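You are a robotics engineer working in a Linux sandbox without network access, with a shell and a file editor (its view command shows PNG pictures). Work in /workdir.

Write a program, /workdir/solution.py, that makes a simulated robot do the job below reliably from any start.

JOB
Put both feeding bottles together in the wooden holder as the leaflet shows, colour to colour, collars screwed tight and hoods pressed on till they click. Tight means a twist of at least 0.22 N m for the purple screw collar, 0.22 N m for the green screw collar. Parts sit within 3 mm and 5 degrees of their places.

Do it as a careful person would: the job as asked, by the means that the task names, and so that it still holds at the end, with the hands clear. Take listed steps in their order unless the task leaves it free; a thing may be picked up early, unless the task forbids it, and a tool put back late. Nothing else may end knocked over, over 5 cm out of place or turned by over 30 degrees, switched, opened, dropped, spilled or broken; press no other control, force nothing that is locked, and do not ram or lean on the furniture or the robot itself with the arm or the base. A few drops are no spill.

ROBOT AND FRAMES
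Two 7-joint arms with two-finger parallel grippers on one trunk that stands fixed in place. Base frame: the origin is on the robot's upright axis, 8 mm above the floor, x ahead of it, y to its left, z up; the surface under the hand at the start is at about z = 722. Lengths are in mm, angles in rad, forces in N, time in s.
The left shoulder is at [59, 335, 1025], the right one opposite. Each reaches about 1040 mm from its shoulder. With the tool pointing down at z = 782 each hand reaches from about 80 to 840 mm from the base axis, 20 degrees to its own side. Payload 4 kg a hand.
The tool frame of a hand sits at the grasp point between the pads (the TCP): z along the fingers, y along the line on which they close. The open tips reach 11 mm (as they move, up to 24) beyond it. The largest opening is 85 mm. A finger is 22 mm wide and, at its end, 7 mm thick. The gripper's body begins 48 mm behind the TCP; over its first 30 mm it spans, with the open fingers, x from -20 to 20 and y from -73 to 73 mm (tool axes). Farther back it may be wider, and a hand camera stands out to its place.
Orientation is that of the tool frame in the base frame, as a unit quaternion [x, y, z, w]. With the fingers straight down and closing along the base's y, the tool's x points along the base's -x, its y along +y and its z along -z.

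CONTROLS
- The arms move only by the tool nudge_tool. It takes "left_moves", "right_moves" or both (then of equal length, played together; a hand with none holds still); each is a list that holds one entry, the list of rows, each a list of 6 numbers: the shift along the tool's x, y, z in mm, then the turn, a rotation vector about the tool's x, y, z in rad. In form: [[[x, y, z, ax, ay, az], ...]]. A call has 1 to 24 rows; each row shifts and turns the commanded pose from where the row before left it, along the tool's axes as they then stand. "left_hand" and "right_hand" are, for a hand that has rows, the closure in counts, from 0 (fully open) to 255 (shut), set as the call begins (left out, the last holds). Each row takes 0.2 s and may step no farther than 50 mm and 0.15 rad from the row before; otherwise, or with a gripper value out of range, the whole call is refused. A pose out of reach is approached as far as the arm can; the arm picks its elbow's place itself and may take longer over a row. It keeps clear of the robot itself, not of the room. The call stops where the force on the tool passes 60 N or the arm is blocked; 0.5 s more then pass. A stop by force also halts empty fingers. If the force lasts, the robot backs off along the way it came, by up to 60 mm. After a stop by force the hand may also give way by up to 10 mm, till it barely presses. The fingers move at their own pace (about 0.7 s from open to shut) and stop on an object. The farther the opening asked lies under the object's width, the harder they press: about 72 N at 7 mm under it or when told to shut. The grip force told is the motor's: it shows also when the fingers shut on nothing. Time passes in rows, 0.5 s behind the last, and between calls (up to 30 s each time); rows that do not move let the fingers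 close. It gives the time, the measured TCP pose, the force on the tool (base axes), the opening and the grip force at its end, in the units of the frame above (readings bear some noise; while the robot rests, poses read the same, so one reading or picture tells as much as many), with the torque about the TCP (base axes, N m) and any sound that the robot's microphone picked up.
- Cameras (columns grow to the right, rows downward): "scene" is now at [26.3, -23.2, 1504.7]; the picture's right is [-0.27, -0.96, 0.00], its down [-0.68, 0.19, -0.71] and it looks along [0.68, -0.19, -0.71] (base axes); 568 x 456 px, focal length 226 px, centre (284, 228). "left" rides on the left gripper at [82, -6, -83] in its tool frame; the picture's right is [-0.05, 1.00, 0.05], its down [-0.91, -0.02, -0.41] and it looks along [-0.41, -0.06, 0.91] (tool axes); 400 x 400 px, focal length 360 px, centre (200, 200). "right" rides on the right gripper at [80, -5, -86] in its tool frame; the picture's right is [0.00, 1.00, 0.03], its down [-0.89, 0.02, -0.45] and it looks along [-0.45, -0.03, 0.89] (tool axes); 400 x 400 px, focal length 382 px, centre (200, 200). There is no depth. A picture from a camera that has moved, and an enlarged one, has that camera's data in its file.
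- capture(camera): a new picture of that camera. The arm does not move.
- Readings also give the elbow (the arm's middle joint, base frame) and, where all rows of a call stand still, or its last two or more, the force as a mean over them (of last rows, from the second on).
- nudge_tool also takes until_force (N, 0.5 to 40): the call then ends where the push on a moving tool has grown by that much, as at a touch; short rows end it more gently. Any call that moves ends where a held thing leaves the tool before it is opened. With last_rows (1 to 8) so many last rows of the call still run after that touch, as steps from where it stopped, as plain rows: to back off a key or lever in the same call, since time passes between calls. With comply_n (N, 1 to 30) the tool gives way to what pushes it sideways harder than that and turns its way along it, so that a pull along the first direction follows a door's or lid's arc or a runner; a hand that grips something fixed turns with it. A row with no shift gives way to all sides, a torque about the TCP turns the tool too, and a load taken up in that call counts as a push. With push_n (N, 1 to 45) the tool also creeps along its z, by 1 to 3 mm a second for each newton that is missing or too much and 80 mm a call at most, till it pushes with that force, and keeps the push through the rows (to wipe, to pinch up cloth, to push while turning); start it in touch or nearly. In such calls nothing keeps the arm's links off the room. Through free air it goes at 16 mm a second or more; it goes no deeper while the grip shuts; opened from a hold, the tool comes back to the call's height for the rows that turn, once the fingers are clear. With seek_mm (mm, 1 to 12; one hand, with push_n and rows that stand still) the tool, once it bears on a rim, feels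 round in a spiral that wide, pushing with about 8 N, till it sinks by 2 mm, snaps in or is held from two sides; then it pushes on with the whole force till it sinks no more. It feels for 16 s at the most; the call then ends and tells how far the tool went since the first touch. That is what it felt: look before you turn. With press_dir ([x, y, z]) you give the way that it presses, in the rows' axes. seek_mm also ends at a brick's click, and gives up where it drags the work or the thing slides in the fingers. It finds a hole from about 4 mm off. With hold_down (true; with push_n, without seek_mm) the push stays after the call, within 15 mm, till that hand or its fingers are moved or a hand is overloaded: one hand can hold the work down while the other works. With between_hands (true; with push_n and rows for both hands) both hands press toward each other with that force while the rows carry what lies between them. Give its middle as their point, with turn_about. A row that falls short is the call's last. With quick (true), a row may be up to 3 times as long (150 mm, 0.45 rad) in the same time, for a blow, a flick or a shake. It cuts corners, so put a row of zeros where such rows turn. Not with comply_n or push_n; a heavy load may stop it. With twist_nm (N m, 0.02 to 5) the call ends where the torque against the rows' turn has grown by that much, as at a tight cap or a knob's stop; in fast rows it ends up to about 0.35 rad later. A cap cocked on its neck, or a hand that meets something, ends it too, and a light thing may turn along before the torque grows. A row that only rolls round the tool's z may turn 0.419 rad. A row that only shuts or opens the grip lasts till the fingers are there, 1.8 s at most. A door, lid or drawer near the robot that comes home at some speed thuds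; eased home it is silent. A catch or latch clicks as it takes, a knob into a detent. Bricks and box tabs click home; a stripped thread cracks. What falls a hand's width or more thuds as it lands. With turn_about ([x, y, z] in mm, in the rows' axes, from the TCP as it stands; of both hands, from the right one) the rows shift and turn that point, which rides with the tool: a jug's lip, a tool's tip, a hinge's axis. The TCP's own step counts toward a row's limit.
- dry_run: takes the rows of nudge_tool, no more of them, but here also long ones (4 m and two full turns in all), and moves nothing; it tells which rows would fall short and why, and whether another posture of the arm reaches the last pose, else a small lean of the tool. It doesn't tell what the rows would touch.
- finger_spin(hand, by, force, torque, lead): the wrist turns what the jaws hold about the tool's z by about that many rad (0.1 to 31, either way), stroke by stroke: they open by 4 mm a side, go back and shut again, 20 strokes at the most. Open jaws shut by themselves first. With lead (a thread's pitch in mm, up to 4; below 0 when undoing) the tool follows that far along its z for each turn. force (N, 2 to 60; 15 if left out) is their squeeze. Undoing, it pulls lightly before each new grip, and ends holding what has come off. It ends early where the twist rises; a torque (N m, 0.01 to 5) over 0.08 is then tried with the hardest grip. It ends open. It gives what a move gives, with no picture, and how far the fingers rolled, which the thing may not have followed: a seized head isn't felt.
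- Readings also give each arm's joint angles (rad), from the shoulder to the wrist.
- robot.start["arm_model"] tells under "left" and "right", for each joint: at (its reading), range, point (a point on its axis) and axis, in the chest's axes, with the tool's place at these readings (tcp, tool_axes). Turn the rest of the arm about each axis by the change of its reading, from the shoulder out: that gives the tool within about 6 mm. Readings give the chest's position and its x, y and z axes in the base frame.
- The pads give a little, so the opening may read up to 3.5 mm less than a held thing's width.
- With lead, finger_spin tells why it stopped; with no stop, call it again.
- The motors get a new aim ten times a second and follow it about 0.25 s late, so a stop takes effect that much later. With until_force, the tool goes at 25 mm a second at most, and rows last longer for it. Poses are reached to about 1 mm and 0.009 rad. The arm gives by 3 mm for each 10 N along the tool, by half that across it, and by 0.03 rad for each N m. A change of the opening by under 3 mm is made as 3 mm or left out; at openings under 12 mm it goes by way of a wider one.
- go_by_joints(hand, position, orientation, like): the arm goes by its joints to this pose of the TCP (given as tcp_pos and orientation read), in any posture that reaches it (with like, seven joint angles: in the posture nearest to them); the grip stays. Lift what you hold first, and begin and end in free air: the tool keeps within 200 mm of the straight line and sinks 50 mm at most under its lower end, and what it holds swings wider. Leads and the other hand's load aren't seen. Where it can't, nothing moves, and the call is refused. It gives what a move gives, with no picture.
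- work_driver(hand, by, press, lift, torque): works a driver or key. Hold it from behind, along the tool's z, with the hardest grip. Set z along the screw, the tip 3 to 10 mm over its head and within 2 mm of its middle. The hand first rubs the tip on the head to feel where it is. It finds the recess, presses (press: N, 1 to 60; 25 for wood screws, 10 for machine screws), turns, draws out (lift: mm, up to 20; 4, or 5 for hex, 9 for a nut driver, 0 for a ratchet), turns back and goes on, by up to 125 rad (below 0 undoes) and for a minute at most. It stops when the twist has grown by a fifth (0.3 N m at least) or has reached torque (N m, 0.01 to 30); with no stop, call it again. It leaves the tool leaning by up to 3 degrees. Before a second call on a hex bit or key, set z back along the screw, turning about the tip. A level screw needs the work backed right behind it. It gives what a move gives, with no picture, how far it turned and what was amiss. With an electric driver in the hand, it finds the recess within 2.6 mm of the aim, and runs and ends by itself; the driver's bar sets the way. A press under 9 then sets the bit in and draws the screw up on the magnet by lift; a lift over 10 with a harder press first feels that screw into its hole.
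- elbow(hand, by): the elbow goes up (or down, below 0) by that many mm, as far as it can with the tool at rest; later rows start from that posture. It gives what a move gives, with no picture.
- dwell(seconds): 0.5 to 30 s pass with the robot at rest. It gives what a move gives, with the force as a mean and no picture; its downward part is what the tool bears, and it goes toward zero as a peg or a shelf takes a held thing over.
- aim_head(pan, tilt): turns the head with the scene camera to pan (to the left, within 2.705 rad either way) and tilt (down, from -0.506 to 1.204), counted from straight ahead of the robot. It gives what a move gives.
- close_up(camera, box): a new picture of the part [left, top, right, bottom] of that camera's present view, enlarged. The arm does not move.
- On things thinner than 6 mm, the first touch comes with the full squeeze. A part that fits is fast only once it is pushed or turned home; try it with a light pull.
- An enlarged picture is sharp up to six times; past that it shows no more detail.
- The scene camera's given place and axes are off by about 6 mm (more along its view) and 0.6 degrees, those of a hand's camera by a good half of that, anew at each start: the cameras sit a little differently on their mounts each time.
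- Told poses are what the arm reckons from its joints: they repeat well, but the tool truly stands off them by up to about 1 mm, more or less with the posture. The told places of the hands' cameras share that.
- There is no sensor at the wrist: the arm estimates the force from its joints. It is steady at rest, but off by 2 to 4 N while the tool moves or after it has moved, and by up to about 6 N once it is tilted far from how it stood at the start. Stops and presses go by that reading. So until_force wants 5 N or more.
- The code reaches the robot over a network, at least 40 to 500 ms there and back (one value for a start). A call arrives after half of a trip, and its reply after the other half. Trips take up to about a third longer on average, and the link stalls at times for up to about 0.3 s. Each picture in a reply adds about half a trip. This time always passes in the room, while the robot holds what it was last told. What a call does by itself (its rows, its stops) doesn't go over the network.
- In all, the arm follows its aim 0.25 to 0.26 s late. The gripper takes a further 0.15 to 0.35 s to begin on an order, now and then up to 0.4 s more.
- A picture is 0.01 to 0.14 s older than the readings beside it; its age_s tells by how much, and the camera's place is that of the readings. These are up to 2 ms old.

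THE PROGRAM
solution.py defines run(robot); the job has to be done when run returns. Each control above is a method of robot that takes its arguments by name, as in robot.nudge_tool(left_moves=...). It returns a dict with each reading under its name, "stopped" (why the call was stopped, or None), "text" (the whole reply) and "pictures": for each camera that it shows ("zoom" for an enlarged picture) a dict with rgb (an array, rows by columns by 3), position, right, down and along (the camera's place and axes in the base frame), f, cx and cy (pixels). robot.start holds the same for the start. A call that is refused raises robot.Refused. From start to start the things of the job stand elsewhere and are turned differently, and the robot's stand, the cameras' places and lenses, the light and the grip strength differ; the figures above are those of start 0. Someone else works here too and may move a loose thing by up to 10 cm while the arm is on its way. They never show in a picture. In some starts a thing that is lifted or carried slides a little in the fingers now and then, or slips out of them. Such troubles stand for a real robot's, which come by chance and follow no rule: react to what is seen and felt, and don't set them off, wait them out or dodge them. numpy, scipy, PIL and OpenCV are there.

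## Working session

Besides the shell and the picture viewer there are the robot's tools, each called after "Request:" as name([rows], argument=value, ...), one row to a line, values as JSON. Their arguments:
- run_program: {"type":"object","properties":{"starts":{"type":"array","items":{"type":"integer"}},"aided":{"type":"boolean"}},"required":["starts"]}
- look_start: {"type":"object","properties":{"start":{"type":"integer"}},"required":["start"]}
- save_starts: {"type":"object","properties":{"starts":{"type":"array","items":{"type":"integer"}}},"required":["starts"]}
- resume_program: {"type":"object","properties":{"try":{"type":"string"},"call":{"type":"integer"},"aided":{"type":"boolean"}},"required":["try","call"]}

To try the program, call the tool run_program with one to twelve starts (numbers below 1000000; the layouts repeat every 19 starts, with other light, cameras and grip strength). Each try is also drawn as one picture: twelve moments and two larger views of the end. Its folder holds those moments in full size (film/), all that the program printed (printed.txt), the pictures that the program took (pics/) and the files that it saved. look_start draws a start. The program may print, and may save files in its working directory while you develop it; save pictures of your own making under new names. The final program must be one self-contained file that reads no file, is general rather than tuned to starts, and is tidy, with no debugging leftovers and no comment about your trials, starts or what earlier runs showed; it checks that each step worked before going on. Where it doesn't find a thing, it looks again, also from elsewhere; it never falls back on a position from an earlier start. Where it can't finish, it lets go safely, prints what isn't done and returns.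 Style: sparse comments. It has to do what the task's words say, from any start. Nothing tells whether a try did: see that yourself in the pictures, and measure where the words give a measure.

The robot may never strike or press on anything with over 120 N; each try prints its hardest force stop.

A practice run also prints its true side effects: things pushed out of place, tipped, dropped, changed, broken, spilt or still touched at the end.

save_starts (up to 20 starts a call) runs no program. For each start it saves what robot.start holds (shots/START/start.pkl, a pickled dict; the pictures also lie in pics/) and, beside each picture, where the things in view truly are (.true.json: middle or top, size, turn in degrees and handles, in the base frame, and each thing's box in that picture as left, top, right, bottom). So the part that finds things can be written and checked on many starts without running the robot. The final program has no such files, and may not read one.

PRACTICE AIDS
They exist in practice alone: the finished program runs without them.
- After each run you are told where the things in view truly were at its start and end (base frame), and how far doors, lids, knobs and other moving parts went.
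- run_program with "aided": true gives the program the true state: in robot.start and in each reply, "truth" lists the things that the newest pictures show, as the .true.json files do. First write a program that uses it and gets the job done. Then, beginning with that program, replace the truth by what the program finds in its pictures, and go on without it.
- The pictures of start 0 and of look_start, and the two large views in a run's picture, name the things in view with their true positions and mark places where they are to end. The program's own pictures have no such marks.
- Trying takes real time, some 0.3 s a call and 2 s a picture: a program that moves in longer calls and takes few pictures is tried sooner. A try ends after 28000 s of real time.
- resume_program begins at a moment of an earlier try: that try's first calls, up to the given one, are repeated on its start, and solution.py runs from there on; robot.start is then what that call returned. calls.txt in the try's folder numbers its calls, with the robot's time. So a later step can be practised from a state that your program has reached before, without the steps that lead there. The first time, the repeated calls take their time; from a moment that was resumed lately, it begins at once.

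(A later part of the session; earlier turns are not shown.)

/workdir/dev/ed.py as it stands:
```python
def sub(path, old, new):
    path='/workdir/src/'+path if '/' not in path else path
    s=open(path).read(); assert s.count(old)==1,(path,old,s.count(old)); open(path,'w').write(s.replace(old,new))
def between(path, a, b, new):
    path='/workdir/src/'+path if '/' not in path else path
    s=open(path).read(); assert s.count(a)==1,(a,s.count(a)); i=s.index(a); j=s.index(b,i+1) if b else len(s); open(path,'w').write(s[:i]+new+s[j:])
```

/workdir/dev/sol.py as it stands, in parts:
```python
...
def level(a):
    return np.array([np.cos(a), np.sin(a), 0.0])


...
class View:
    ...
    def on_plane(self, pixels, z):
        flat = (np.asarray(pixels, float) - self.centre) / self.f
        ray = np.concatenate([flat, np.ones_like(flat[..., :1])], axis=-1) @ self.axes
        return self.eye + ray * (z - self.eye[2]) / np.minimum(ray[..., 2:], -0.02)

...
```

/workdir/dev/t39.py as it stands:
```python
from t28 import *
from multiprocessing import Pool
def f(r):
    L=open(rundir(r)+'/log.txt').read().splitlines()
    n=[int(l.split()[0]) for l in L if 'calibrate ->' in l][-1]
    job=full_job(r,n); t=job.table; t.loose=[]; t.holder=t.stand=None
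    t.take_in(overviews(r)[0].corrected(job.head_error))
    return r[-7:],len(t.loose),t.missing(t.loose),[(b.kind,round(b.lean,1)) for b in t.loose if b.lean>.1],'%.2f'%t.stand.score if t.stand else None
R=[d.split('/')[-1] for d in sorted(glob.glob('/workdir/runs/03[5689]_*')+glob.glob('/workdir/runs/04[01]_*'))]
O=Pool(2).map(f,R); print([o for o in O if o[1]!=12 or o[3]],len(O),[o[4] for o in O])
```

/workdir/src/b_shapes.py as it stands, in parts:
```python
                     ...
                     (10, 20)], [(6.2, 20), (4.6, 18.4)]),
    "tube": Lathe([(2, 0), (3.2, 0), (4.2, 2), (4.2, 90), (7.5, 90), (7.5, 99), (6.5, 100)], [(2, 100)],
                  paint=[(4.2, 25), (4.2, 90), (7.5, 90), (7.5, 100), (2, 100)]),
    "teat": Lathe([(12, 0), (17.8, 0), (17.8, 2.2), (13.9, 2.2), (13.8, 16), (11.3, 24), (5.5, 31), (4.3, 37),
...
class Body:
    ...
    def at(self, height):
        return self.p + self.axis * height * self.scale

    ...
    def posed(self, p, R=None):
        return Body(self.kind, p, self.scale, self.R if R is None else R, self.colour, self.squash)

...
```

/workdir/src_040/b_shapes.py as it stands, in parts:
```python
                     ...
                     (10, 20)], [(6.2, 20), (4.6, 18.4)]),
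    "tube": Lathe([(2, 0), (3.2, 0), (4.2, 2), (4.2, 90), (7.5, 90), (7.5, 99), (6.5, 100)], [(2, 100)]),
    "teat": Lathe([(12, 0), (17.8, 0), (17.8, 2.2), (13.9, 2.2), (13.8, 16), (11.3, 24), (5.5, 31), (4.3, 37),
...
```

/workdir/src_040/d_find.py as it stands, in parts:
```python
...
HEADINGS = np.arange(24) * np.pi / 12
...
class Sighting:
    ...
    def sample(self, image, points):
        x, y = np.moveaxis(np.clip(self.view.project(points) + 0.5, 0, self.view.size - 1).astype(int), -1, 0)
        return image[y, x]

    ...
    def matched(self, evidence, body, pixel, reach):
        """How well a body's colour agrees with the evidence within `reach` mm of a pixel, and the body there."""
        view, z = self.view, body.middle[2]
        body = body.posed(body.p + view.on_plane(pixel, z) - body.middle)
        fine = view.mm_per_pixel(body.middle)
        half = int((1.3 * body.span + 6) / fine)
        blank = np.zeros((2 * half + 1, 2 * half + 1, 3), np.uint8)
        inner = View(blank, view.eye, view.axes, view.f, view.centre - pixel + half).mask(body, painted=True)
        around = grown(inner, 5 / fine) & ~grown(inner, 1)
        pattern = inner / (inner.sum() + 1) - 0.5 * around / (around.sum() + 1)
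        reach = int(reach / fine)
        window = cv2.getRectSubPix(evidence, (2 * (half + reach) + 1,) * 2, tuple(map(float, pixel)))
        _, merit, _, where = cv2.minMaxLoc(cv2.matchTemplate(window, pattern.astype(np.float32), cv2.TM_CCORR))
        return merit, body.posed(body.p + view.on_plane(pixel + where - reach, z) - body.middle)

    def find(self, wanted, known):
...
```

View /workdir/dev/m.png

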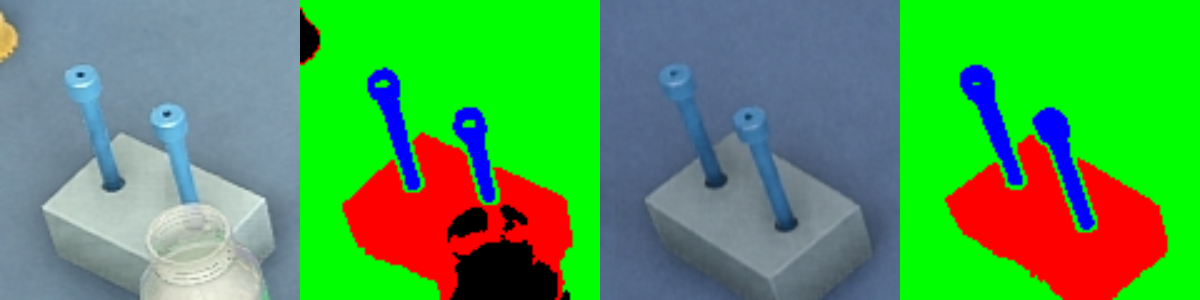

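```bash
cd /workdir/dev && cat > /tmp/e.py <<'E'
from ed import *
sub('b_shapes.py','''(7.5, 99), (6.5, 100)], [(2, 100)],
                  paint=[(4.2, 25), (4.2, 90), (7.5, 90), (7.5, 100), (2, 100)]),''','''(7.5, 99), (6.5, 100)], [(2, 100)]),''')
sub('d_find.py','''        return merit, body.posed(body.p + view.on_plane(pixel + where - reach, z) - body.middle)
''','''        body = body.posed(body.p + view.on_plane(pixel + where - reach, z) - body.middle)
        if body.kind == "tube" and body.lean < 0.1:
            # A tube stands only in something, which hides its foot.
            beside = np.array([body.at(30) + 14 * level(a) for a in HEADINGS])
            merit += 0.4 - 0.6 * self.sample(self.painted["table"], beside).mean()
        return merit, body
''')
E
PYTHONPATH=. python3 /tmp/e.py && ./build.sh && ./build.sh d && python3 t39.py
```

```text
[('start10', 11, [('insert', None)], [], '0.93')] 31 ['0.89', '0.90', '0.90', '0.93', '0.81', '0.86', '0.82', '0.81', '0.88', '0.82', '0.82', '0.84', '0.89', '0.90', '0.92', '0.86', '0.81', '0.89', '0.93', '0.88', '0.89', '0.86', '0.90', '0.88', '0.87', '0.93', '0.90', '0.94', '0.93', '0.80', None]
```

Request:
run_program(starts=[36,78,35,55], aided=true)

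```text
start 36: the program ran to its end; ended at 1175 s after 603 calls; force stops 0; side effects: none; picture: runs/042_start36/film.png
truly, at the start (base frame, mm): bottle holder middle [681.0, -406.0, 754.0], turned 111.0 degrees; purple feeding bottle middle [807.0, -468.0, 795.0], turned 156.0 degrees; vent insert middle [594.0, 188.0, 746.0], turned -97.0 degrees; vent tube middle [663.0, 118.0, 790.0], turned 113.0 degrees; latex teat middle [500.0, -205.0, 758.0], turned 38.0 degrees; green feeding bottle middle [808.0, 85.0, 795.0], turned 50.0 degrees; vent insert middle [676.0, -89.0, 746.0], turned -50.0 degrees; vent tube middle [674.0, 71.0, 790.0], turned 71.0 degrees; latex teat middle [550.0, 106.0, 758.0], turned -114.0 degrees; purple screw collar middle [539.0, -445.0, 745.0], turned 161.0 degrees; purple bottle hood middle [604.0, 46.0, 762.0], turned -165.0 degrees; green screw collar middle [659.0, -174.0, 745.0], turned -48.0 degrees; green bottle hood middle [589.0, -551.0, 762.0], turned -108.0 degrees; tube stand middle [668.0, 94.0, 754.0], turned -78.0 degrees
truly, at the end (base frame, mm): bottle holder middle [653.0, -373.0, 754.0], turned 85.0 degrees; purple feeding bottle middle [657.0, -325.0, 805.0], turned 166.0 degrees; vent insert middle [658.0, -326.0, 866.0], turned -149.0 degrees; vent tube middle [658.0, -326.0, 837.0], turned 86.0 degrees; latex teat middle [650.0, -422.0, 889.0], turned -74.0 degrees; green feeding bottle middle [650.0, -422.0, 805.0], turned -41.0 degrees; vent insert middle [650.0, -422.0, 866.0], turned -160.0 degrees; vent tube middle [649.0, -422.0, 837.0], turned -58.0 degrees; latex teat middle [657.0, -326.0, 888.0], turned 163.0 degrees; purple bottle hood middle [657.0, -325.0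, 890.0], turned 165.0 degrees; green screw collar middle [650.0, -422.0, 862.0], turned -134.0 degrees; green bottle hood middle [650.0, -422.0, 890.0], turned -92.0 degrees
Both bottles are put together.
real 1986 cpu 78

start 78: the program ran to its end; ended at 1258 s after 691 calls; force stops 0; side effects: none; picture: runs/042_start78/film.png
truly, at the start (base frame, mm): bottle holder middle [701.0, -307.0, 751.0], turned 97.0 degrees; purple feeding bottle middle [500.0, 247.0, 791.0], turned -92.0 degrees; vent insert middle [783.0, 171.0, 743.0], turned 25.0 degrees; vent tube middle [708.0, 346.0, 786.0], turned 176.0 degrees; latex teat middle [537.0, -115.0, 755.0], turned 6.0 degrees; green feeding bottle middle [583.0, -537.0, 791.0], turned 170.0 degrees; vent insert middle [510.0, -38.0, 743.0], turned -46.0 degrees; vent tube middle [707.0, 300.0, 786.0], turned -128.0 degrees; latex teat middle [631.0, -78.0, 755.0], turned -176.0 degrees; purple screw collar middle [628.0, 14.0, 743.0], turned 172.0 degrees; purple bottle hood middle [566.0, 258.0, 759.0], turned 109.0 degrees; green screw collar middle [466.0, -257.0, 743.0], turned -172.0 degrees; green bottle hood middle [676.0, 204.0, 759.0], turned -51.0 degrees; tube stand middle [707.0, 323.0, 751.0], turned -92.0 degrees
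truly, at the end (base frame, mm): bottle holder middle [701.0, -308.0, 751.0], turned 71.0 degrees; purple feeding bottle middle [717.0, -264.0, 800.0], turned -150.0 degrees; vent insert middle [716.0, -264.0, 859.0], turned -31.0 degrees; vent tube middle [716.0, -264.0, 831.0], turned -176.0 degrees; green feeding bottle middle [686.0, -353.0, 800.0], turned -163.0 degrees; vent tube middle [686.0, -353.0, 831.0], turned -170.0 degrees; purple screw collar middle [717.0, -264.0, 854.0], turned 65.0 degrees; purple bottle hood middle [717.0, -264.0, 882.0], turned 64.0 degrees; green screw collar middle [686.0, -353.0, 854.0], turned 121.0 degrees; green bottle hood middle [686.0, -353.0, 882.0], turned -96.0 degrees
placing tube of purple bottle: tube does not go into its seat
placing purple collar: right hand was stopped on its way: stopped (right hand): held thing l
Both bottles are put together.
real 2172 cpu 78

start 35: the program ran to its end; ended at 1226 s after 557 calls; force stops 0; side effects: fb tube0 on the floor; picture: runs/042_start35/film.png
truly, at the start (base frame, mm): bottle holder middle [664.0, -116.0, 752.0], turned -77.0 degrees; purple feeding bottle middle [540.0, -469.0, 795.0], turned -5.0 degrees; vent insert middle [524.0, -137.0, 744.0], turned 151.0 degrees; vent tube middle [772.0, 335.0, 790.0], turned -46.0 degrees; latex teat middle [692.0, 93.0, 757.0], turned 142.0 degrees; green feeding bottle middle [931.0, 261.0, 795.0], turned -14.0 degrees; vent insert middle [545.0, -274.0, 744.0], turned 160.0 degrees; vent tube middle [765.0, 285.0, 790.0], turned -14.0 degrees; latex teat middle [643.0, -257.0, 757.0], turned -175.0 degrees; purple screw collar middle [770.0, 132.0, 743.0], turned -123.0 degrees; purple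 bottle hood middle [755.0, -335.0, 761.0], turned 32.0 degrees; green screw collar middle [712.0, -439.0, 743.0], turned -167.0 degrees; green bottle hood middle [629.0, 200.0, 761.0], turned 98.0 degrees; tube stand middle [769.0, 310.0, 752.0], turned -98.0 degrees
truly, at the end (base frame, mm): bottle holder middle [664.0, -116.0, 752.0], turned -77.0 degrees; purple feeding bottle middle [652.0, -67.0, 805.0], turned 58.0 degrees; vent insert middle [652.0, -67.0, 869.0], turned 166.0 degrees; latex teat middle [692.0, 93.0, 757.0], turned 142.0 degrees; green feeding bottle middle [674.0, -166.0, 805.0], turned -74.0 degrees; vent insert middle [675.0, -166.0, 869.0], turned 176.0 degrees; latex teat middle [643.0, -257.0, 757.0], turned -175.0 degrees; purple screw collar middle [770.0, 132.0, 743.0], turned -123.0 degrees; purple bottle hood middle [755.0, -335.0, 761.0], turned 32.0 degrees; green screw collar middle [712.0, -439.0, 743.0], turned -167.0 degrees; green bottle hood middle [629.0, 200.0, 761.0], turned 98.0 degrees
placing tube of purple bottle: left hand was stopped on its way: stopped (left hand): he
placing tube of purple bottle: tube does not sit in fingers as it should
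placing tube of purple bottle: tube is out of reach
placing tube of purple bottle: tube is not where it was seen
placing tube of purple bottle: tube is out of reach
placing tube of purple bottle: tube is out of reach
placing tube of purple bottle: tube is not where it was seen
placing tube of purple bottle: tube is not where it was seen
placing tube of purple bottle: tube is not where it was seen
placing tube of purple bottle: tube is not where it was seen
Not done: placing tube of purple bottle, fastening tube of purple bottle, placing teat of 
real 1281 cpu 336

start 55: the program ran to its end; ended at 1019 s after 622 calls; force stops 0; side effects: fb hood0 is still touched; picture: runs/042_start55/film.png
truly, at the start (base frame, mm): bottle holder middle [681.0, -406.0, 754.0], turned 111.0 degrees; purple feeding bottle middle [807.0, -468.0, 795.0], turned 156.0 degrees; vent insert middle [594.0, 188.0, 746.0], turned -97.0 degrees; vent tube middle [663.0, 118.0, 790.0], turned 113.0 degrees; latex teat middle [500.0, -205.0, 758.0], turned 38.0 degrees; green feeding bottle middle [808.0, 85.0, 795.0], turned 50.0 degrees; vent insert middle [676.0, -89.0, 746.0], turned -50.0 degrees; vent tube middle [674.0, 71.0, 790.0], turned 71.0 degrees; latex teat middle [550.0, 106.0, 758.0], turned -114.0 degrees; purple screw collar middle [539.0, -445.0, 745.0], turned 161.0 degrees; purple bottle hood middle [604.0, 46.0, 762.0], turned -165.0 degrees; green screw collar middle [659.0, -174.0, 745.0], turned -48.0 degrees; green bottle hood middle [589.0, -551.0, 762.0], turned -108.0 degrees
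truly, at the end (base frame, mm): bottle holder middle [654.0, -372.0, 754.0], turned 86.0 degrees; purple feeding bottle middle [658.0, -324.0, 805.0], turned 169.0 degrees; latex teat middle [651.0, -421.0, 888.0], turned 9.0 degrees; green feeding bottle middle [651.0, -421.0, 805.0], turned -39.0 degrees; vent tube middle [652.0, -421.0, 837.0], turned 32.0 degrees; purple screw collar middle [658.0, -324.0, 862.0], turned 136.0 degrees; purple bottle hood middle [658.0, -324.0, 890.0], turned 166.0 degrees; green screw collar middle [651.0, -421.0, 862.0], turned -132.0 degrees; green bottle hood middle [579.0, -448.0, 803.0], turned -163.0 degrees
placing purple hood: right hand was stopped on its way: stopped (right hand): held thing lef
placing green hood: right hand was stopped on its way: stopped (right hand): held thing left
placing green hood: right hand has no clear way
placing green hood: right hand has no clear way
placing green hood: right hand has no clear way
placing green hood: right hand has no clear way
placing green hood: right hand has no clear way
placing green hood: right hand has no clear way
placing green hood: right hand has no clear way
placing green hood: right hand has no clear way
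placing green hood: right hand has no clear way
drawing back: right hand has no clear way
drawing back: right hand has no clear way
drawing back: right hand has no clear way
Not done: placing green hood, fastening green hood
real 1684 cpu 102
```

```bash
cd /workdir; wc -l src/*; ls runs | tail -8
```

```text
    96 src/a_base.py
   248 src/b_shapes.py
   192 src/c_fit.py
   215 src/d_find.py
   146 src/e_table.py
   202 src/f_arm.py
   250 src/g_plan.py
   732 src/h_job.py
  2081 total
040_start16
040_start17
040_start18
041_start36
042_start35
042_start36
042_start55
042_start78
```

```bash
cd /workdir; cat dev/lg dev/tr dev/sc; cat runs/042_start35/printed.txt | cut -c1-200 | head -40
```

```text
#!/bin/bash
# lg RUN FROM TO [grep]
awk -v a=${2:-0} -v b=${3:-99999} '$1>=a && $1<=b' /workdir/runs/$1*/log.txt | grep -v "grip ->.*F 0$\|-> None" | grep -E "${4:-.}" | sed 's/array//g; s/np.float64//g; s/  */ /g; s/\[ /[/g; s/ (first [^)]*)//; s/stopped in row \([0-9]*\) ([a-z]* hand): the force on the tool changed by[a-z ]*/touch \1 /' | cut -c1-${W:-170}
#!/bin/bash
# tr RUN BEFORE MAX [FROM]: context before troubles
/workdir/dev/lg $1 ${4:-0} 99999 | grep -v "read_overview" | sed 's/ERR ((/E/; s/nudge_tool //; s/stopped in row \([0-9]*\) ([a-z]* hand): the/r\1/' | grep -m${3:-3} -B${2:-5} TROUBLE
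#!/usr/bin/env python3
import sys,re,glob
out=''
for l in open(glob.glob('/workdir/runs/%s*/log.txt'%sys.argv[1])[0]):
    l=l.replace('array','').replace('np.float64',''); w=l.split(); N=[float(x) for x in re.findall(r'-?\d+\.?\d*',l)]
    if ' calibrate ->' in l: z,s=N[-2:]
    if ' screw ' in l and 't=' in l: on=1; out+='\n%s %s'%(w[0],w[3])
    elif ' push_home ' in l and 't=' in l: out+='\n%s push'%w[0]; on=2
    elif ' add ' in l: on=0
    elif ' recover ' in l: on=0
    elif 'on' in dir() and on:
        if 'screwing' in l: out+=' '+''.join(w[3:])
        if 'press ->' in l: out+=' %.0fN:%.1f'%(N[-2],N[-1])
        if 'TWIST' in l: out+=' %s%.2f%s'%('' if w[2]=='0.50' else 'p',N[-1],'@'+w[5] if 'row' in l else '')
        elif ' > ' in l and on==1: out+=' >'+' '.join(w[8:16])
        if 'run_down ->' in l: out+=' '+w[-1]
        if ' fit ' in l and w[2]!='bottle': out+=' [%s %.1f%s]'%(w[2][:3],(N[6]-z)/s-10,' true %.1f'%((N[6]-N[-2]-z)/s-10) if 'ERR (' in l else '')
print('z %.1f s %.3f'%(z,s),re.sub(r'( -?0\.\d\d(?!@)){4,}',' ...',out).replace('\n',' | '))
placing tube of purple bottle: left hand was stopped on its way: stopped (left hand): he
placing tube of purple bottle: tube does not sit in fingers as it should
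placing tube of purple bottle: tube is out of reach
placing tube of purple bottle: tube is not where it was seen
placing tube of purple bottle: tube is out of reach
placing tube of purple bottle: tube is out of reach
placing tube of purple bottle: tube is not where it was seen
placing tube of purple bottle: tube is not where it was seen
placing tube of purple bottle: tube is not where it was seen
placing tube of purple bottle: tube is not where it was seen
Not done: placing tube of purple bottle, fastening tube of purple bottle, placing teat of 
real 1281 cpu 336
```

```bash
cd /workdir; cat src/h_job.py
```

```text
# ---------------------------------------------------------------- the job

SURE = 0.38
TOUCH = 7
PUSH = 50
# The twist asked for, and what the torque reading may add in a slow turn.
PROOF = 0.22 + 0.14
# A grip makes these oval, so they are let go this far over their seats and then pushed home.
SOFT = {"teat": 7, "hood": 0}


def name_of(kind, colour):
    return f"{colour} {kind}" if kind not in PAINTS else f"{kind} of the {colour} bottle"


def solve_cameras(marks, sights):
    """The hand cameras' errors, the marks' places, the table's height and the scale.

    Each hand saw one mark from several sides: `sights` holds its (view, fitted body) pairs.
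    """
    def unpack(x):
        rows = x[2:].reshape(-1, 8)
        return rows[:, :6], [Body(mark.kind, [*row[6:], x[0]], x[1], colour=mark.colour)
                             for mark, row in zip(marks, rows)]

    def misfit(x):
        out = []
        for error, mark, pairs in zip(*unpack(x), sights):
            out.append(error / [2.5, 2.5, 2.5, 0.005, 0.005, 0.005])
            for view, body in pairs:
                true = view.corrected(error)
                seen = view.axes @ (body.middle - view.eye) * mark.scale / body.scale
                off = true.axes @ (mark.middle - true.eye) - seen
                out.append((off - 0.7 * unit(seen) * (off @ unit(seen))) / 0.25)
        return np.concatenate(out)

    start = np.concatenate([[marks[0].p[2], marks[0].scale], *([0] * 6 + [*mark.p[:2]] for mark in marks)])
    result = least_squares(misfit, least_squares(misfit, start, x_scale="jac").x, x_scale="jac", loss="soft_l1")
    return *unpack(result.x), float(np.sqrt(np.mean(result.fun ** 2)))


class Strokes:
    """Turns a collar on, gripping it anew at `yaw` for each stroke."""

    def __init__(self, hand, collar, home, yaw, tilt, pressing):
        self.hand, self.collar, self.home, self.yaw, self.tilt, self.pressing = hand, collar, home, yaw, tilt, pressing
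        self.lead = 0.5 * collar.scale

    def regrip(self, under):
        """Goes back and shuts the fingers to `under` mm less than the collar's width; gives their force."""
        hand, now = self.hand, heading(np.cross(UP, self.hand.R[:, 1]))
        by = (self.yaw - now + 0.5) % (2 * np.pi) - 0.5
        poses = [grasp_pose(self.collar, a, self.tilt) for a in np.linspace(now, now + by, int(abs(by) / 0.14) + 2)]
        if hand.follow(poses)["stopped"]:
            raise Trouble("the hand met something beside the collar")
        if length(hand.p - poses[-1][0]) > 0.7:
            hand.move(*poses[-1])
        hand.grip(0 if self.pressing else width_of(self.collar) - under)
        if not hand.grips or abs(hand.opening - width_of(self.collar)) > 6:
            raise Trouble("the fingers missed the collar")
        return float(hand.reading("grip_force"))

    def twist(self, by, step, torque):
        """Turns and lets go; tells whether the torque was reached."""
        hand, collar = self.hand, self.collar
        back = hand.press(min(PUSH, hand.reading("grip_force") / 2))[0] if self.pressing else None
        p, R = hand.p, hand.R
        turns = [(turn(-UP * a), 2 + self.lead * a) for a in np.linspace(0, by, int(by / step) + 2)]
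        stopped = hand.follow([(collar.p + T @ (p - collar.p) - UP * down, T @ R) for T, down in turns],
                              twist_nm=torque)["stopped"]
        if not stopped:
            collar.p[2] = max(self.home, collar.p[2] - self.lead * by)
        if not stopped and self.pressing:
            hand.move(hand.p + back)
        hand.grip(width_of(collar) + SNUG)
        return "torque" in str(stopped)

    def run_down(self, stroke, again):
        """Turns the collar to its stop with a grip that can slip, then tries it slowly with the full grip."""
        def proved():
            force = self.regrip(20)
            return self.twist(min(stroke, 0.3), 0.02, PROOF if again else np.clip(0.009 * force, PROOF, 0.6))

        to_go, under = (self.collar.p[2] - self.home) / self.lead, 7
        for turned in np.arange(stroke, to_go + stroke + 8, stroke):
            under = np.clip(under * 35 / self.regrip(under), 3, 20)
            if (self.twist(stroke, 0.12, 0.5) or turned > to_go + 1) and proved() and proved():
                return True
        return False


class Job:
    def __init__(self, robot):
        self.rig = Rig(robot)
        self.hands = [Hand(self.rig, name) for name in SIDES]
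        self.table = Table()
        self.plan = Planner(self.table, self.hands)
        self.head_error = np.zeros(6)
        self.marks, self.sights, self.mark_pixels, self.poor_marks = [], [], [], []
        self.overview = None
        self.misses, self.fumbles, self.slides_left, self.lost = 0, 0, 3, {}
        self.staged = None
        self.doubtful = None
        self.turned, self.fast = [], []

    # moving about

    def travel(self, hand, p, R):
        up, over, down, posture = self.plan.path(hand, p, R)
        for pose, far in ((up, False), (over, True), (down, False)):
            shift, spin = length(pose[0] - hand.p), length(turn_of(pose[1] @ hand.R.T))
            if far and (shift > 90 or spin > 0.2):
                hand.swing_to(*pose, posture)
            elif (shift > 3 or spin > 0.02) and hand.move(*pose)["stopped"]:
                raise Trouble(f"the {hand.name} hand was stopped on its way")

    def park(self, hand):
        if length(hand.p - hand.rest[0]) > 20:
            self.travel(hand, *hand.rest)

    def rise(self, hand):
        """Lifts the hand straight up till it and its load are clear."""
        p, R = hand.p, hand.R
        top = p
        for up in range(0, 160, 10):
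            q = hand.joints(p + UP * up, R)
            if q is not None:
                top = p + UP * up
                if self.plan.gap(hand, top, R, q) > 15:
                    break
        if top[2] > p[2] + 1:
            hand.move(top, step=12)

    def approach(self, hand, p, R, body):
        """Takes the hand near (p, R), to where it sees a body."""
        self.travel(hand, *self.plan.vantage(hand, p, R, body))

    def line_up(self, hand, p, R):
        """Brings the hand from where it looked to just at or over (p, R)."""
        if length((hand.p - p)[:2]) > 25 or hand.p[2] < p[2] - 15 or length(turn_of(R @ hand.R.T)) > 0.2:
            self.travel(hand, p, R)
        hand.settle(at_height(p, hand.p[2]), R)

    # looking

    def survey(self):
        """Maps the table from a mosaic of the head camera's close-ups."""
        for hand in self.hands:
            self.park(hand)
        whole = View.of(self.rig.call("capture", camera="scene")["pictures"]["scene"])
        self.table.rim = Sighting(whole, self.table).rim()
        pixels = whole.project(np.array([[*p, self.table.z + up] for p in self.table.rim for up in (0, 60)]))
        zoom = 800 / whole.f
        tile = (whole.size / zoom).astype(int)
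        low, high = (np.clip(v, 0, whole.size - tile) for v in (pixels.min(axis=0), pixels.max(axis=0) - tile))
        mosaic = View(cv2.resize(whole.rgb, None, fx=zoom, fy=zoom), whole.eye, whole.axes, whole.f * zoom,
                      (whole.centre + 0.5) * zoom - 0.5)
        steps = [np.linspace(a, b, int(np.ceil((b - a) / n)) + 1).astype(int) for a, b, n in zip(low, high, tile)]
        for corner in itertools.product(*steps):
            box = np.r_[corner, corner + tile].tolist()
            part = View.of(self.rig.call("close_up", camera="scene", box=box)["pictures"]["zoom"])
            k = mosaic.f / part.f
            cv2.warpAffine(part.rgb, np.c_[k * np.eye(2), mosaic.centre - k * part.centre], mosaic.size.tolist(),
                           mosaic.rgb, cv2.INTER_LINEAR, cv2.BORDER_TRANSPARENT)
        self.overview = mosaic.cropped((low + high + tile) / 2 * zoom, ((high - low + tile) / 2 + [10, 50]) * zoom)
        self.read_overview()

    def read_overview(self):
        self.table.take_in(self.overview.corrected(self.head_error), [h.held for h in self.hands if h.held])

    def sweep(self, likely):
        """Takes a hand's camera over some likely places, then over the whole table; gives (hand, sighting)."""
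        table = self.table
        grid = [np.array([x, y, table.z]) for x in (470, 660, 850) for y in range(-560, 561, 280)]
        looks = [(at_height(spot, table.z), 350, *way) for way in ((0, 0.4), (1.5, 0), (-1.5, 0)) for spot in likely]
        looks += [(spot, 420, 0, 0.4) for spot in sorted(grid, key=lambda spot: length(spot - likely[0]))]
        for spot, distance, yaw, tilt in looks:
            hand = min(self.hands, key=lambda h: length(h.shoulder - spot))
            out = heading(spot - hand.shoulder)
            tools = [turn(level(out - np.pi / 2) * lean) @ tool_axes(out + yaw, tilt) for lean in (0, 0.2, 0.4, 0.6, -0.3)]
            poses = [(spot - R @ (hand.lens.eye + distance * hand.lens.axes[2]), R) for R in tools]
            self.park(self.plan.other(hand))
            for pose in self.plan.clear_poses(hand, poses, 20)[:1]:
                self.travel(hand, *pose)
                yield hand, Sighting(hand.look(), table)

    def find_holder(self):
        table = self.table
        for _, sighting in self.sweep([np.array([*table.rim.mean(axis=0), table.z])]):
            for holder in sighting.find([("holder", None)], table.bodies()):
                return table.move_holder(holder)
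        raise Trouble("the holder is nowhere to be seen")

    def hunt(self, sort):
        """Looks from nearby for a part that the head camera does not show well."""
        for hand, sighting in self.sweep([*self.lost.get(sort, []), self.table.holder.p]):
            for guesses in sighting.hints(*sort):
                match = self.glance(hand, guesses[0], 25)
                body = wobbled(match, [match(guess, ASKEW, 8, 4) for guess in guesses])
                if body.score > SURE + 0.08 and sighting.paint_area(body) > 60:
                    return body
        raise Trouble(f"the {sort[0]} is nowhere to be seen")

    def locate(self, sort):
        table = self.table
        if self.misses >= 2:
            self.misses, table.loose = 0, [b for b in table.loose if b.sort != sort]
        elif all(b.sort != sort for b in table.loose):
            self.survey()
        if all(b.sort != sort for b in table.loose):
            table.loose.append(self.hunt(sort))
        return [b for b in table.loose if b.sort == sort]

    def screens(self, hand, body):
        return hand.screens(hand.p, hand.R) + self.table.bodies(but=[body])

    def calibrate(self, hand):
        """Finds the error of a hand's camera by looking at one small part from several sides."""
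        table = self.table

        def unfitness(body):
            room = table.clearance(dots(body.at(90)), [body])
            return (abs(length((body.p - hand.shoulder)[:2]) - 480) / 100 + (80 - room) / 25 + 5 * body.lean
                    + ("insert", "collar", "teat").index(body.kind) / 2 - 2 * body.score
                    + 3 * sum(length(body.p - p) < 20 for p in self.poor_marks))

        mark = min((b for b in table.loose if b.kind in ("insert", "collar", "teat")), key=unfitness, default=None)
        if mark is None:
            raise Trouble("no small part is to be seen")
        self.park(self.plan.other(hand))
        self.poor_marks.append(mark.p)
        out, guess, pairs = heading(mark.p - hand.shoulder), mark, []
        for yaw, tilt, distance in ((0, 0, 230), (-2, 0, 190), (0, 0.45, 200), (0, -0.2, 300), (2, 0, 190)):
            tools = [turn(level(out - np.pi / 2) * lean) @ tool_axes(out + yaw, tilt) for lean in np.arange(0, 1, 0.1)]
            poses = [(guess.middle - R[:, 2] * (distance + more), R) for R in tools for more in (0, 60)]
            poses = self.plan.clear_poses(hand, poses, 35)
            if not poses:
                continue
            self.travel(hand, *poses[0])
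            search = 24 if pairs else 42
            view, screens = hand.look(guess, search), self.screens(hand, mark)
            free = freedom((10, 10, 10), (0.005, 0.005, 0))
            body = clearest(fit(view, guess.posed(guess.p + k * (guess.middle - view.eye)), free, screens, search)
                            for k in np.linspace(-0.12, 0.12, 13))
            if body.score > SURE:
                pairs.append((view, body))
                middle = view.on_plane(view.project(body.middle), mark.middle[2])
                scale = body.scale * length(middle - view.eye) / length(body.middle - view.eye)
                guess = Body(mark.kind, at_height(middle, mark.p[2]), scale, colour=mark.colour)
            elif not pairs:
                break
        if len(pairs) < 4:
            raise Trouble(f"the {hand.name} camera lost sight of its mark")
        errors, marks, misfit = solve_cameras([*self.marks, guess], [*self.sights, pairs])
        if misfit > 1.5:
            raise Trouble(f"the {hand.name} camera's views disagree")
        self.marks, self.poor_marks = marks, []
        self.sights.append(pairs)
        self.mark_pixels.append(self.overview.corrected(self.head_error).project(mark.middle))
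        hand.table_tint = np.median(np.vstack([tints(view.rgb).reshape(-1, 3) for view, _ in pairs]), axis=0)
        for each, error in zip(self.hands, errors):
            each.camera_error = error
        table.z, table.scale, table.loose = marks[0].p[2], marks[0].scale, []
        self.align_head()

    def align_head(self):
        """Corrects the head camera so that it sees the marks where the hands measured them."""
        spread = np.array([5, 5, 8, 0.008, 0.008, 0.008])
        places = np.array([mark.middle for mark in self.marks])

        def misfit(x):
            return np.r_[x, (self.overview.corrected(x * spread).project(places) - self.mark_pixels).ravel()]

        self.head_error = least_squares(misfit, np.zeros(6)).x * spread
        self.read_overview()

    def glance(self, hand, body, margin):
        """Takes a close-up of a body. Gives a function that fits a guess to it, by outline and by colour."""
        view, screens = hand.look(body, margin), self.screens(hand, body)
        painted = paints(tints(view.rgb) - hand.table_tint, self.table.tint, hue_only=True)

        def match(guess, free, search, reach=2.0, tries=1):
            seen = clearest(fit(view, guess, free, screens, search, reach, rank=rank) for rank in range(tries))
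            if seen.bottom < self.table.z or (guess.bottom < self.table.z + 2 and abs(free[2]).max() < 1):
                seen.p = seen.p + along_sight(view, seen, self.table.z)
            seen.score *= min(1, 2 * paint_share(view, painted, seen, screens), 3 * share_shown(view, seen, screens))
            return seen

        return match

    def examine(self, hand, body, search):
        """Measures a loose part anew and enters it in the map."""
        table, match = self.table, self.glance(hand, body, search + 4)
        seen = match(body, ASKEW if table.perched(body) else sliding(body, 4, 0.7), search, tries=4)
< truncated lines 297-439 >
...    cost, yaw = self.plan.best_yaw(hand, hand.held.posed(seat, np.eye(3)), hand.load_tilt, stack, rim + 45 - seat[2])
        if not np.isfinite(cost):
            raise Trouble("its seat is out of reach with this grip")
        R = tool_axes(yaw, hand.load_tilt)
        for _ in range(4):
            p, R = self.upright_pose(hand, R, at_height(seat, rim + 22))
            self.approach(hand, p, R, self.base_of(colour))
            self.examine_fixed(hand, colour)
            self.examine_held(hand)
            seat = table.seat(kind, colour)
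            p, R = self.upright_pose(hand, hand.R, seat)
            self.travel(hand, p + UP * (rim + 20 - seat[2]), R)
            hand.settle(p + UP * (rim + 5 - seat[2]), R)
            goal = p + UP * SOFT.get(kind, -1)
            short = self.lower(hand, goal, R)
            if short > 6 and kind not in SOFT and hand.grips:
                hand.nudge([np.zeros(6)] * 5, push_n=10, seek_mm=4, press_dir=(-UP @ hand.R).tolist())
                short = self.lower(hand, at_height(hand.p, goal[2]), R)
            if 2.7 < short < 10 and kind not in SOFT and hand.grips:
                back, _ = hand.press(PUSH / 2)
                short = hand.p[2] - goal[2]
                hand.move(hand.p + back)
            if short < 6 or not hand.grips:
                break
            hand.move(p + UP * (rim + 22 - seat[2]), step=10)
        else:
            raise Trouble(f"the {kind} does not go into its seat")
        felt_home = hand.grips and short < 2.7
        stack.append(self.release(hand).posed(seat, np.eye(3)))
        if not self.seated(hand, colour):
            raise Trouble(f"the {kind} is not in its seat")
        if felt_home and kind in ("insert", "tube") and stack[-1].p[2] < seat[2] + 2.5:
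            self.fast.append(stack[-1])
        self.doubtful, self.plan.tried = None, []

    def seated(self, hand, colour):
        """Looks whether the newest part of a bottle sits upright on it; if not, it counts as loose again."""
        table, stack = self.table, self.table.stacks[colour]
        part = stack[-1]
        self.approach(hand, hand.p, hand.R, part)
        table.loose = [b for b in table.loose if b.sort != part.sort or not table.perched(b)]
        match, free = self.glance(hand, part, 14), freedom((2, 2, 2), (0.04, 0.04, 0))
        home, put_on = (table.seat(part.kind, colour, heights) for heights in (HOME, PUT_ON))
        seen = clearest(match(part.posed(at_height(home, z)), free, search)
                        for z in np.arange(home[2], put_on[2] + 6, 3.5) for search in (0, 12))
        for lift, lean, a in itertools.product((7, 18), (0.1, 0.4, 0.7), HEADINGS[::4]):
            if seen.score < 0.45 and part not in self.turned + self.fast:
                askew = part.posed(put_on + UP * lift)
                askew = match(askew.turned(turn(level(a) * lean), askew.middle), 2.5 * free, 16, 3)
                seen = askew if askew.score > max(seen.score, SURE) + 0.08 else seen
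        if seen.score > 0.85 * SURE and seen.lean < 0.2 and seen.p[2] < put_on[2] + 10:
            table.move_stack(colour, seen.p)
            part.p[2] = max(seen.p[2], home[2]) if part.kind != "bottle" and part not in self.fast else home[2]
            return True
        if part in self.turned:
            raise Trouble("the collar is not where it was")
        stack.pop()
        table.loose += [seen] if seen.score > SURE else []
        return False

    def review(self, colour):
        """Finds out how far a bottle has really got; its next part may be on it if that is not on the table."""
        table, stack = self.table, self.table.stacks[colour]
        missing = table.missing(table.stacked() + [b for b in table.loose if not table.perched(b)])
        for sort in [sort_of(kind, colour) for kind in ORDER[len(stack):][:1]]:
            if sort in missing and set(stack[1:]) <= set(self.fast):
                stack.append(Body(sort[0], table.seat(sort[0], colour), table.scale, colour=sort[1]))
        before = list(table.loose)
        while stack and set(table.loose) <= set(before):
            hand, R = self.plan.reach_for(stack[-1], stack + [b for b in table.loose if table.perched(b)])
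            self.park(self.plan.other(hand))
            self.approach(hand, stack[-1].top + UP * 60, R, stack[-1])
            if self.seated(hand, colour):
                break
        self.doubtful = None
        self.read_overview()

    def add(self, kind, colour):
        """Fetches a part and puts it on its bottle, with stops on the table where it has to be gripped anew."""
        table = self.table
        for hand in self.hands:
            if hand.held:
                return self.put_on(hand, colour)
        for _ in range(8):
            self.doubtful = colour
            bodies = self.locate(sort_of(kind, colour))
            seat, stack = table.seat(kind, colour), table.stacks[colour]
            side = np.sign(seat[1] - table.holder.p[1])
            body = max(bodies, key=lambda b: side * b.p[1] + 2000 * (b is self.staged or table.perched(b)))
            self.doubtful = colour if table.perched(body) else None
            rise = table.rim_of(colour) + 45 - seat[2]
            (cost, hand, tilt, yaw, _), apart = self.plan.carry(body, body.posed(seat, np.eye(3)), stack, rise)
            goal = None
            if cost >= (12 if kind == "tube" or body is self.staged else apart + 0.6):
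                detour = self.plan.stopover(body)
                if detour[0] < cost + 2 and (cost == np.inf or body is not self.staged):
                    cost, hand, tilt, yaw, goal_yaw, goal = detour
            if cost == np.inf or (self.fumbles >= 3 and body.lean > 0.3):
                self.drag(body)
                continue
            self.plan.tried.append((hand, tilt))
            if self.pick(hand, body, yaw, tilt):
                if not goal:
                    return self.put_on(hand, colour)
                self.set_down(hand, goal, goal.R @ tool_axes(goal_yaw, tilt))
                self.staged = table.loose[-1]
            self.plan.tried.pop()
        raise Trouble(f"the {kind} cannot be gripped well")

    def enclose(self, hand, colour, k, yaw, tilt, rise, low=None):
        """Brings the open fingers down round the holder (k = 0) or the k-th part of a bottle."""
        def part():
            return [self.table.holder, *self.table.stacks[colour]][k]

        hand.grip(width_of(part()) + SNUG)
        p, R = grasp_pose(part(), yaw, tilt, low)
        self.approach(hand, p + UP * rise, R, self.base_of(colour))
        self.examine_fixed(hand, colour)
        p, R = grasp_pose(part(), yaw, tilt, low)
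        self.line_up(hand, p + UP * rise, R)
        if self.lower(hand, p, R, 5) > 3:
            raise Trouble(f"the fingers met something beside the {part().kind}")
        hand.settle(p, R)

    def clamp(self, hand, body):
        hand.grip(width_of(body) - 14)
        if not hand.grips:
            raise Trouble(f"the fingers missed the {body.kind}")

    def slide_holder(self):
        """Slides the empty holder a little, by the wood between its holes, if both hands need that to get at it."""
        table, self.slides_left = self.table, self.slides_left - 1
        place, grip = self.plan.holder_place()
        if grip:
            hand, yaw, tilt = grip
            self.park(self.plan.other(hand))
            self.enclose(hand, COLOURS[0], 0, yaw, tilt, 60)
            self.clamp(hand, place)
            p, R = grasp_pose(place, yaw, tilt)
            hand.move(p + UP, R, step=4, until_force=2 * TOUCH)
            hand.grip(width_of(place) + SNUG)
            hand.move(hand.p + UP * 60, step=15)
            table.move_holder(place)
            self.approach(hand, hand.p, hand.R, table.holder)
            self.examine_fixed(hand, COLOURS[0])
            self.survey()
        self.slides_left = 0

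    def screw(self, colour):
        """Screws a collar tight. The other hand holds the bottle; where it cannot, the bottle is pressed down."""
        table, stack = self.table, self.table.stacks[colour]
        bottle, collar = stack[0], stack[-1]
        home, again = table.seat("collar", colour, HOME)[2], collar in self.turned
        _, turning, hold = self.plan.screwing(stack)
        if not turning:
            raise Trouble("the collar is out of reach")
        hand, yaw, tilt, stroke = turning
        helper, self.doubtful = self.plan.other(hand), colour
        self.park(hand if hold else helper)
        if hold:
            self.enclose(helper, colour, 1, *hold, 130 * table.scale, STEADY_AT)
            self.clamp(helper, bottle)
        self.enclose(hand, colour, len(stack), yaw - stroke / 2, tilt, 65)
        self.turned.append(collar)
        tight = Strokes(hand, collar, home, yaw, tilt, pressing=not hold).run_down(stroke, again)
        hand.move(hand.p + UP * 65, step=15)
        self.seated(hand, colour)
        if hold:
            self.park(hand)
            helper.grip(width_of(bottle) + SNUG)
            helper.move(helper.p + UP * 130 * table.scale, step=15)
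        if not tight or collar.p[2] > home + (3 if again else 1.2):
            raise Trouble("the collar has not come tight yet")
        self.mark_fast(colour)

    def mark_fast(self, colour):
        part = self.table.stacks[colour][-1]
        part.p = self.table.seat(part.kind, colour, HOME)
        self.fast.append(part)
        self.doubtful = None

    def push_home(self, colour):
        """Presses a bottle's newest part home with the shut finger tips, and feels how high it then stands."""
        table, stack = self.table, self.table.stacks[colour]
        part, self.doubtful = stack[-1], colour
        hand, R = self.plan.reach_for(part, stack)
        tip = lowest_tip(R)
        self.park(self.plan.other(hand))
        self.approach(hand, part.top - tip + UP * 30, R, self.base_of(colour))
        self.examine_fixed(hand, colour)
        self.travel(hand, part.top - tip + UP * 30, R)
        hand.grip(0)
        hand.settle(part.top - tip + UP * 12, R)
        top = part.posed(table.seat(part.kind, colour, HOME)).top
        self.lower(hand, top - tip, R)
        back, snapped = hand.press(18 if part.kind in ("tube", "teat") else PUSH)
        proud = (hand.p + tip - top)[2]
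        hand.move(hand.p + back + UP * 30, step=15)
        hand.grip(width_of(part) + SPARE)
        if not self.seated(hand, colour) or (proud < -5.5 and part.kind != "teat" and not snapped):
            raise Trouble(f"the {part.kind} has left its seat")
        if proud > 5.5 and part.top[2] > top[2] + 3 and not snapped:
            table.loose.append(stack.pop())
            self.doubtful = None
        if proud > (4.5 if snapped else 2) or (part.kind == "teat" and part.top[2] > top[2] + 3):
            raise Trouble(f"the {part.kind} does not go home")
        self.mark_fast(colour)

    # keeping on

    def withdraw(self, keep):
        """Frees and parks the hands. They put down what they hold, but may `keep` a tube, which cannot stand."""
        for hand in sorted(self.hands, key=lambda h: h.R[2, 2]):
            if hand.held and not hand.grips:
                self.lost[hand.held.sort], hand.held = [hand.p], None
            if hand.reading("contact_force")[2] > 12:
                hand.move(hand.p + UP * 0.7 * hand.reading("contact_force")[2])
            if not hand.held:
                hand.grip(hand.opening + 15)
            self.rise(hand)
            if hand.held and not (keep and hand.held.kind == "tube"):
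                self.put_aside(hand)
            self.park(hand)

    def put_aside(self, hand):
        """Lowers the load onto a bare place and lets go; upright if the arm can, but a tube aslant."""
        leans = (1.5, -1.5, 1, -1, 0.5, -0.5) if hand.held.kind == "tube" else (0, None)
        for lean, spot, a in itertools.product(leans, self.table.free_spots()[:40:4], (0, 0.8, -0.8)):
            R = turn(UP * (heading(spot - hand.shoulder) + a - heading(np.cross(UP, hand.R[:, 1])))) @ hand.R
            R = R if lean is None else self.upright_pose(hand, R, spot, turn(R[:, 1] * lean) @ UP)[1]
            load = hand.held.carried(spot - R @ hand.held.middle, R).resting(spot[2])
            p = load.p - R @ hand.held.p
            if hand.joints(p, R) is not None and self.plan.clear_poses(hand, [(p + UP * 40, R)], 25):
                self.travel(hand, p + UP * 40, R)
                break
        self.lower(hand, hand.p - UP * (hand.load.bottom - self.table.z + 1), hand.R)
        self.release(hand)

    def recover(self, keep):
        self.withdraw(keep)
        self.survey()
        if self.doubtful and not any(hand.held for hand in self.hands):
            self.review(self.doubtful)

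    def begin(self):
        self.rig.call("aim_head", pan=0.0, tilt=0.9)
        for hand in self.hands:
            hand.swing_to(*hand.rest, hand.joints(*hand.rest))
        self.survey()

    def steps_left(self):
        """What is still to do, in the leaflet's order, as (name, method, arguments)."""
        table = self.table
        if table.clutter is None:
            yield "looking over the table", self.begin, []
        for hand in self.hands[len(self.marks):]:
            yield f"checking the {hand.name} camera", self.calibrate, [hand]
        if not table.holder:
            yield "finding the holder", self.find_holder, []
        if self.slides_left:
            yield "bringing the holder within reach", self.slide_holder, []
        far_first = sorted(COLOURS, key=lambda colour: -table.seat("bottle", colour)[0]) if table.holder else COLOURS
        for (k, kind), colour in itertools.product(enumerate(ORDER), far_first):
            stack = table.stacks[colour]
            if len(stack) <= k:
                yield f"placing the {name_of(kind, colour)}", self.add, [kind, colour]
            if k and not (len(stack) > k and stack[k] in self.fast):
                fasten = self.screw if kind == "collar" else self.push_home
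                yield f"fastening the {name_of(kind, colour)}", fasten, [colour]

    def run(self):
        failures, upset = Counter(), False
        while (step := next(self.steps_left(), None)) and failures[step[0]] < 10:
            name, method, arguments = step
            if upset and self.table.clutter is not None:
                method, arguments = self.recover, [failures[name] == 1]
            upset = not attempt(name, method, *arguments)
            failures[name] += upset
        any(attempt("drawing back", self.withdraw, False) for _ in range(3))
        left = [name for name, _, _ in self.steps_left()]
        print("Not done: " + ", ".join(left) if left else "Both bottles are put together.")


def attempt(name, method, *arguments):
    try:
        method(*arguments)
    except Exception as trouble:
        print(f"While {name}: {trouble}")
        return False
    return True


def run(robot):
    Job(robot).run()
```

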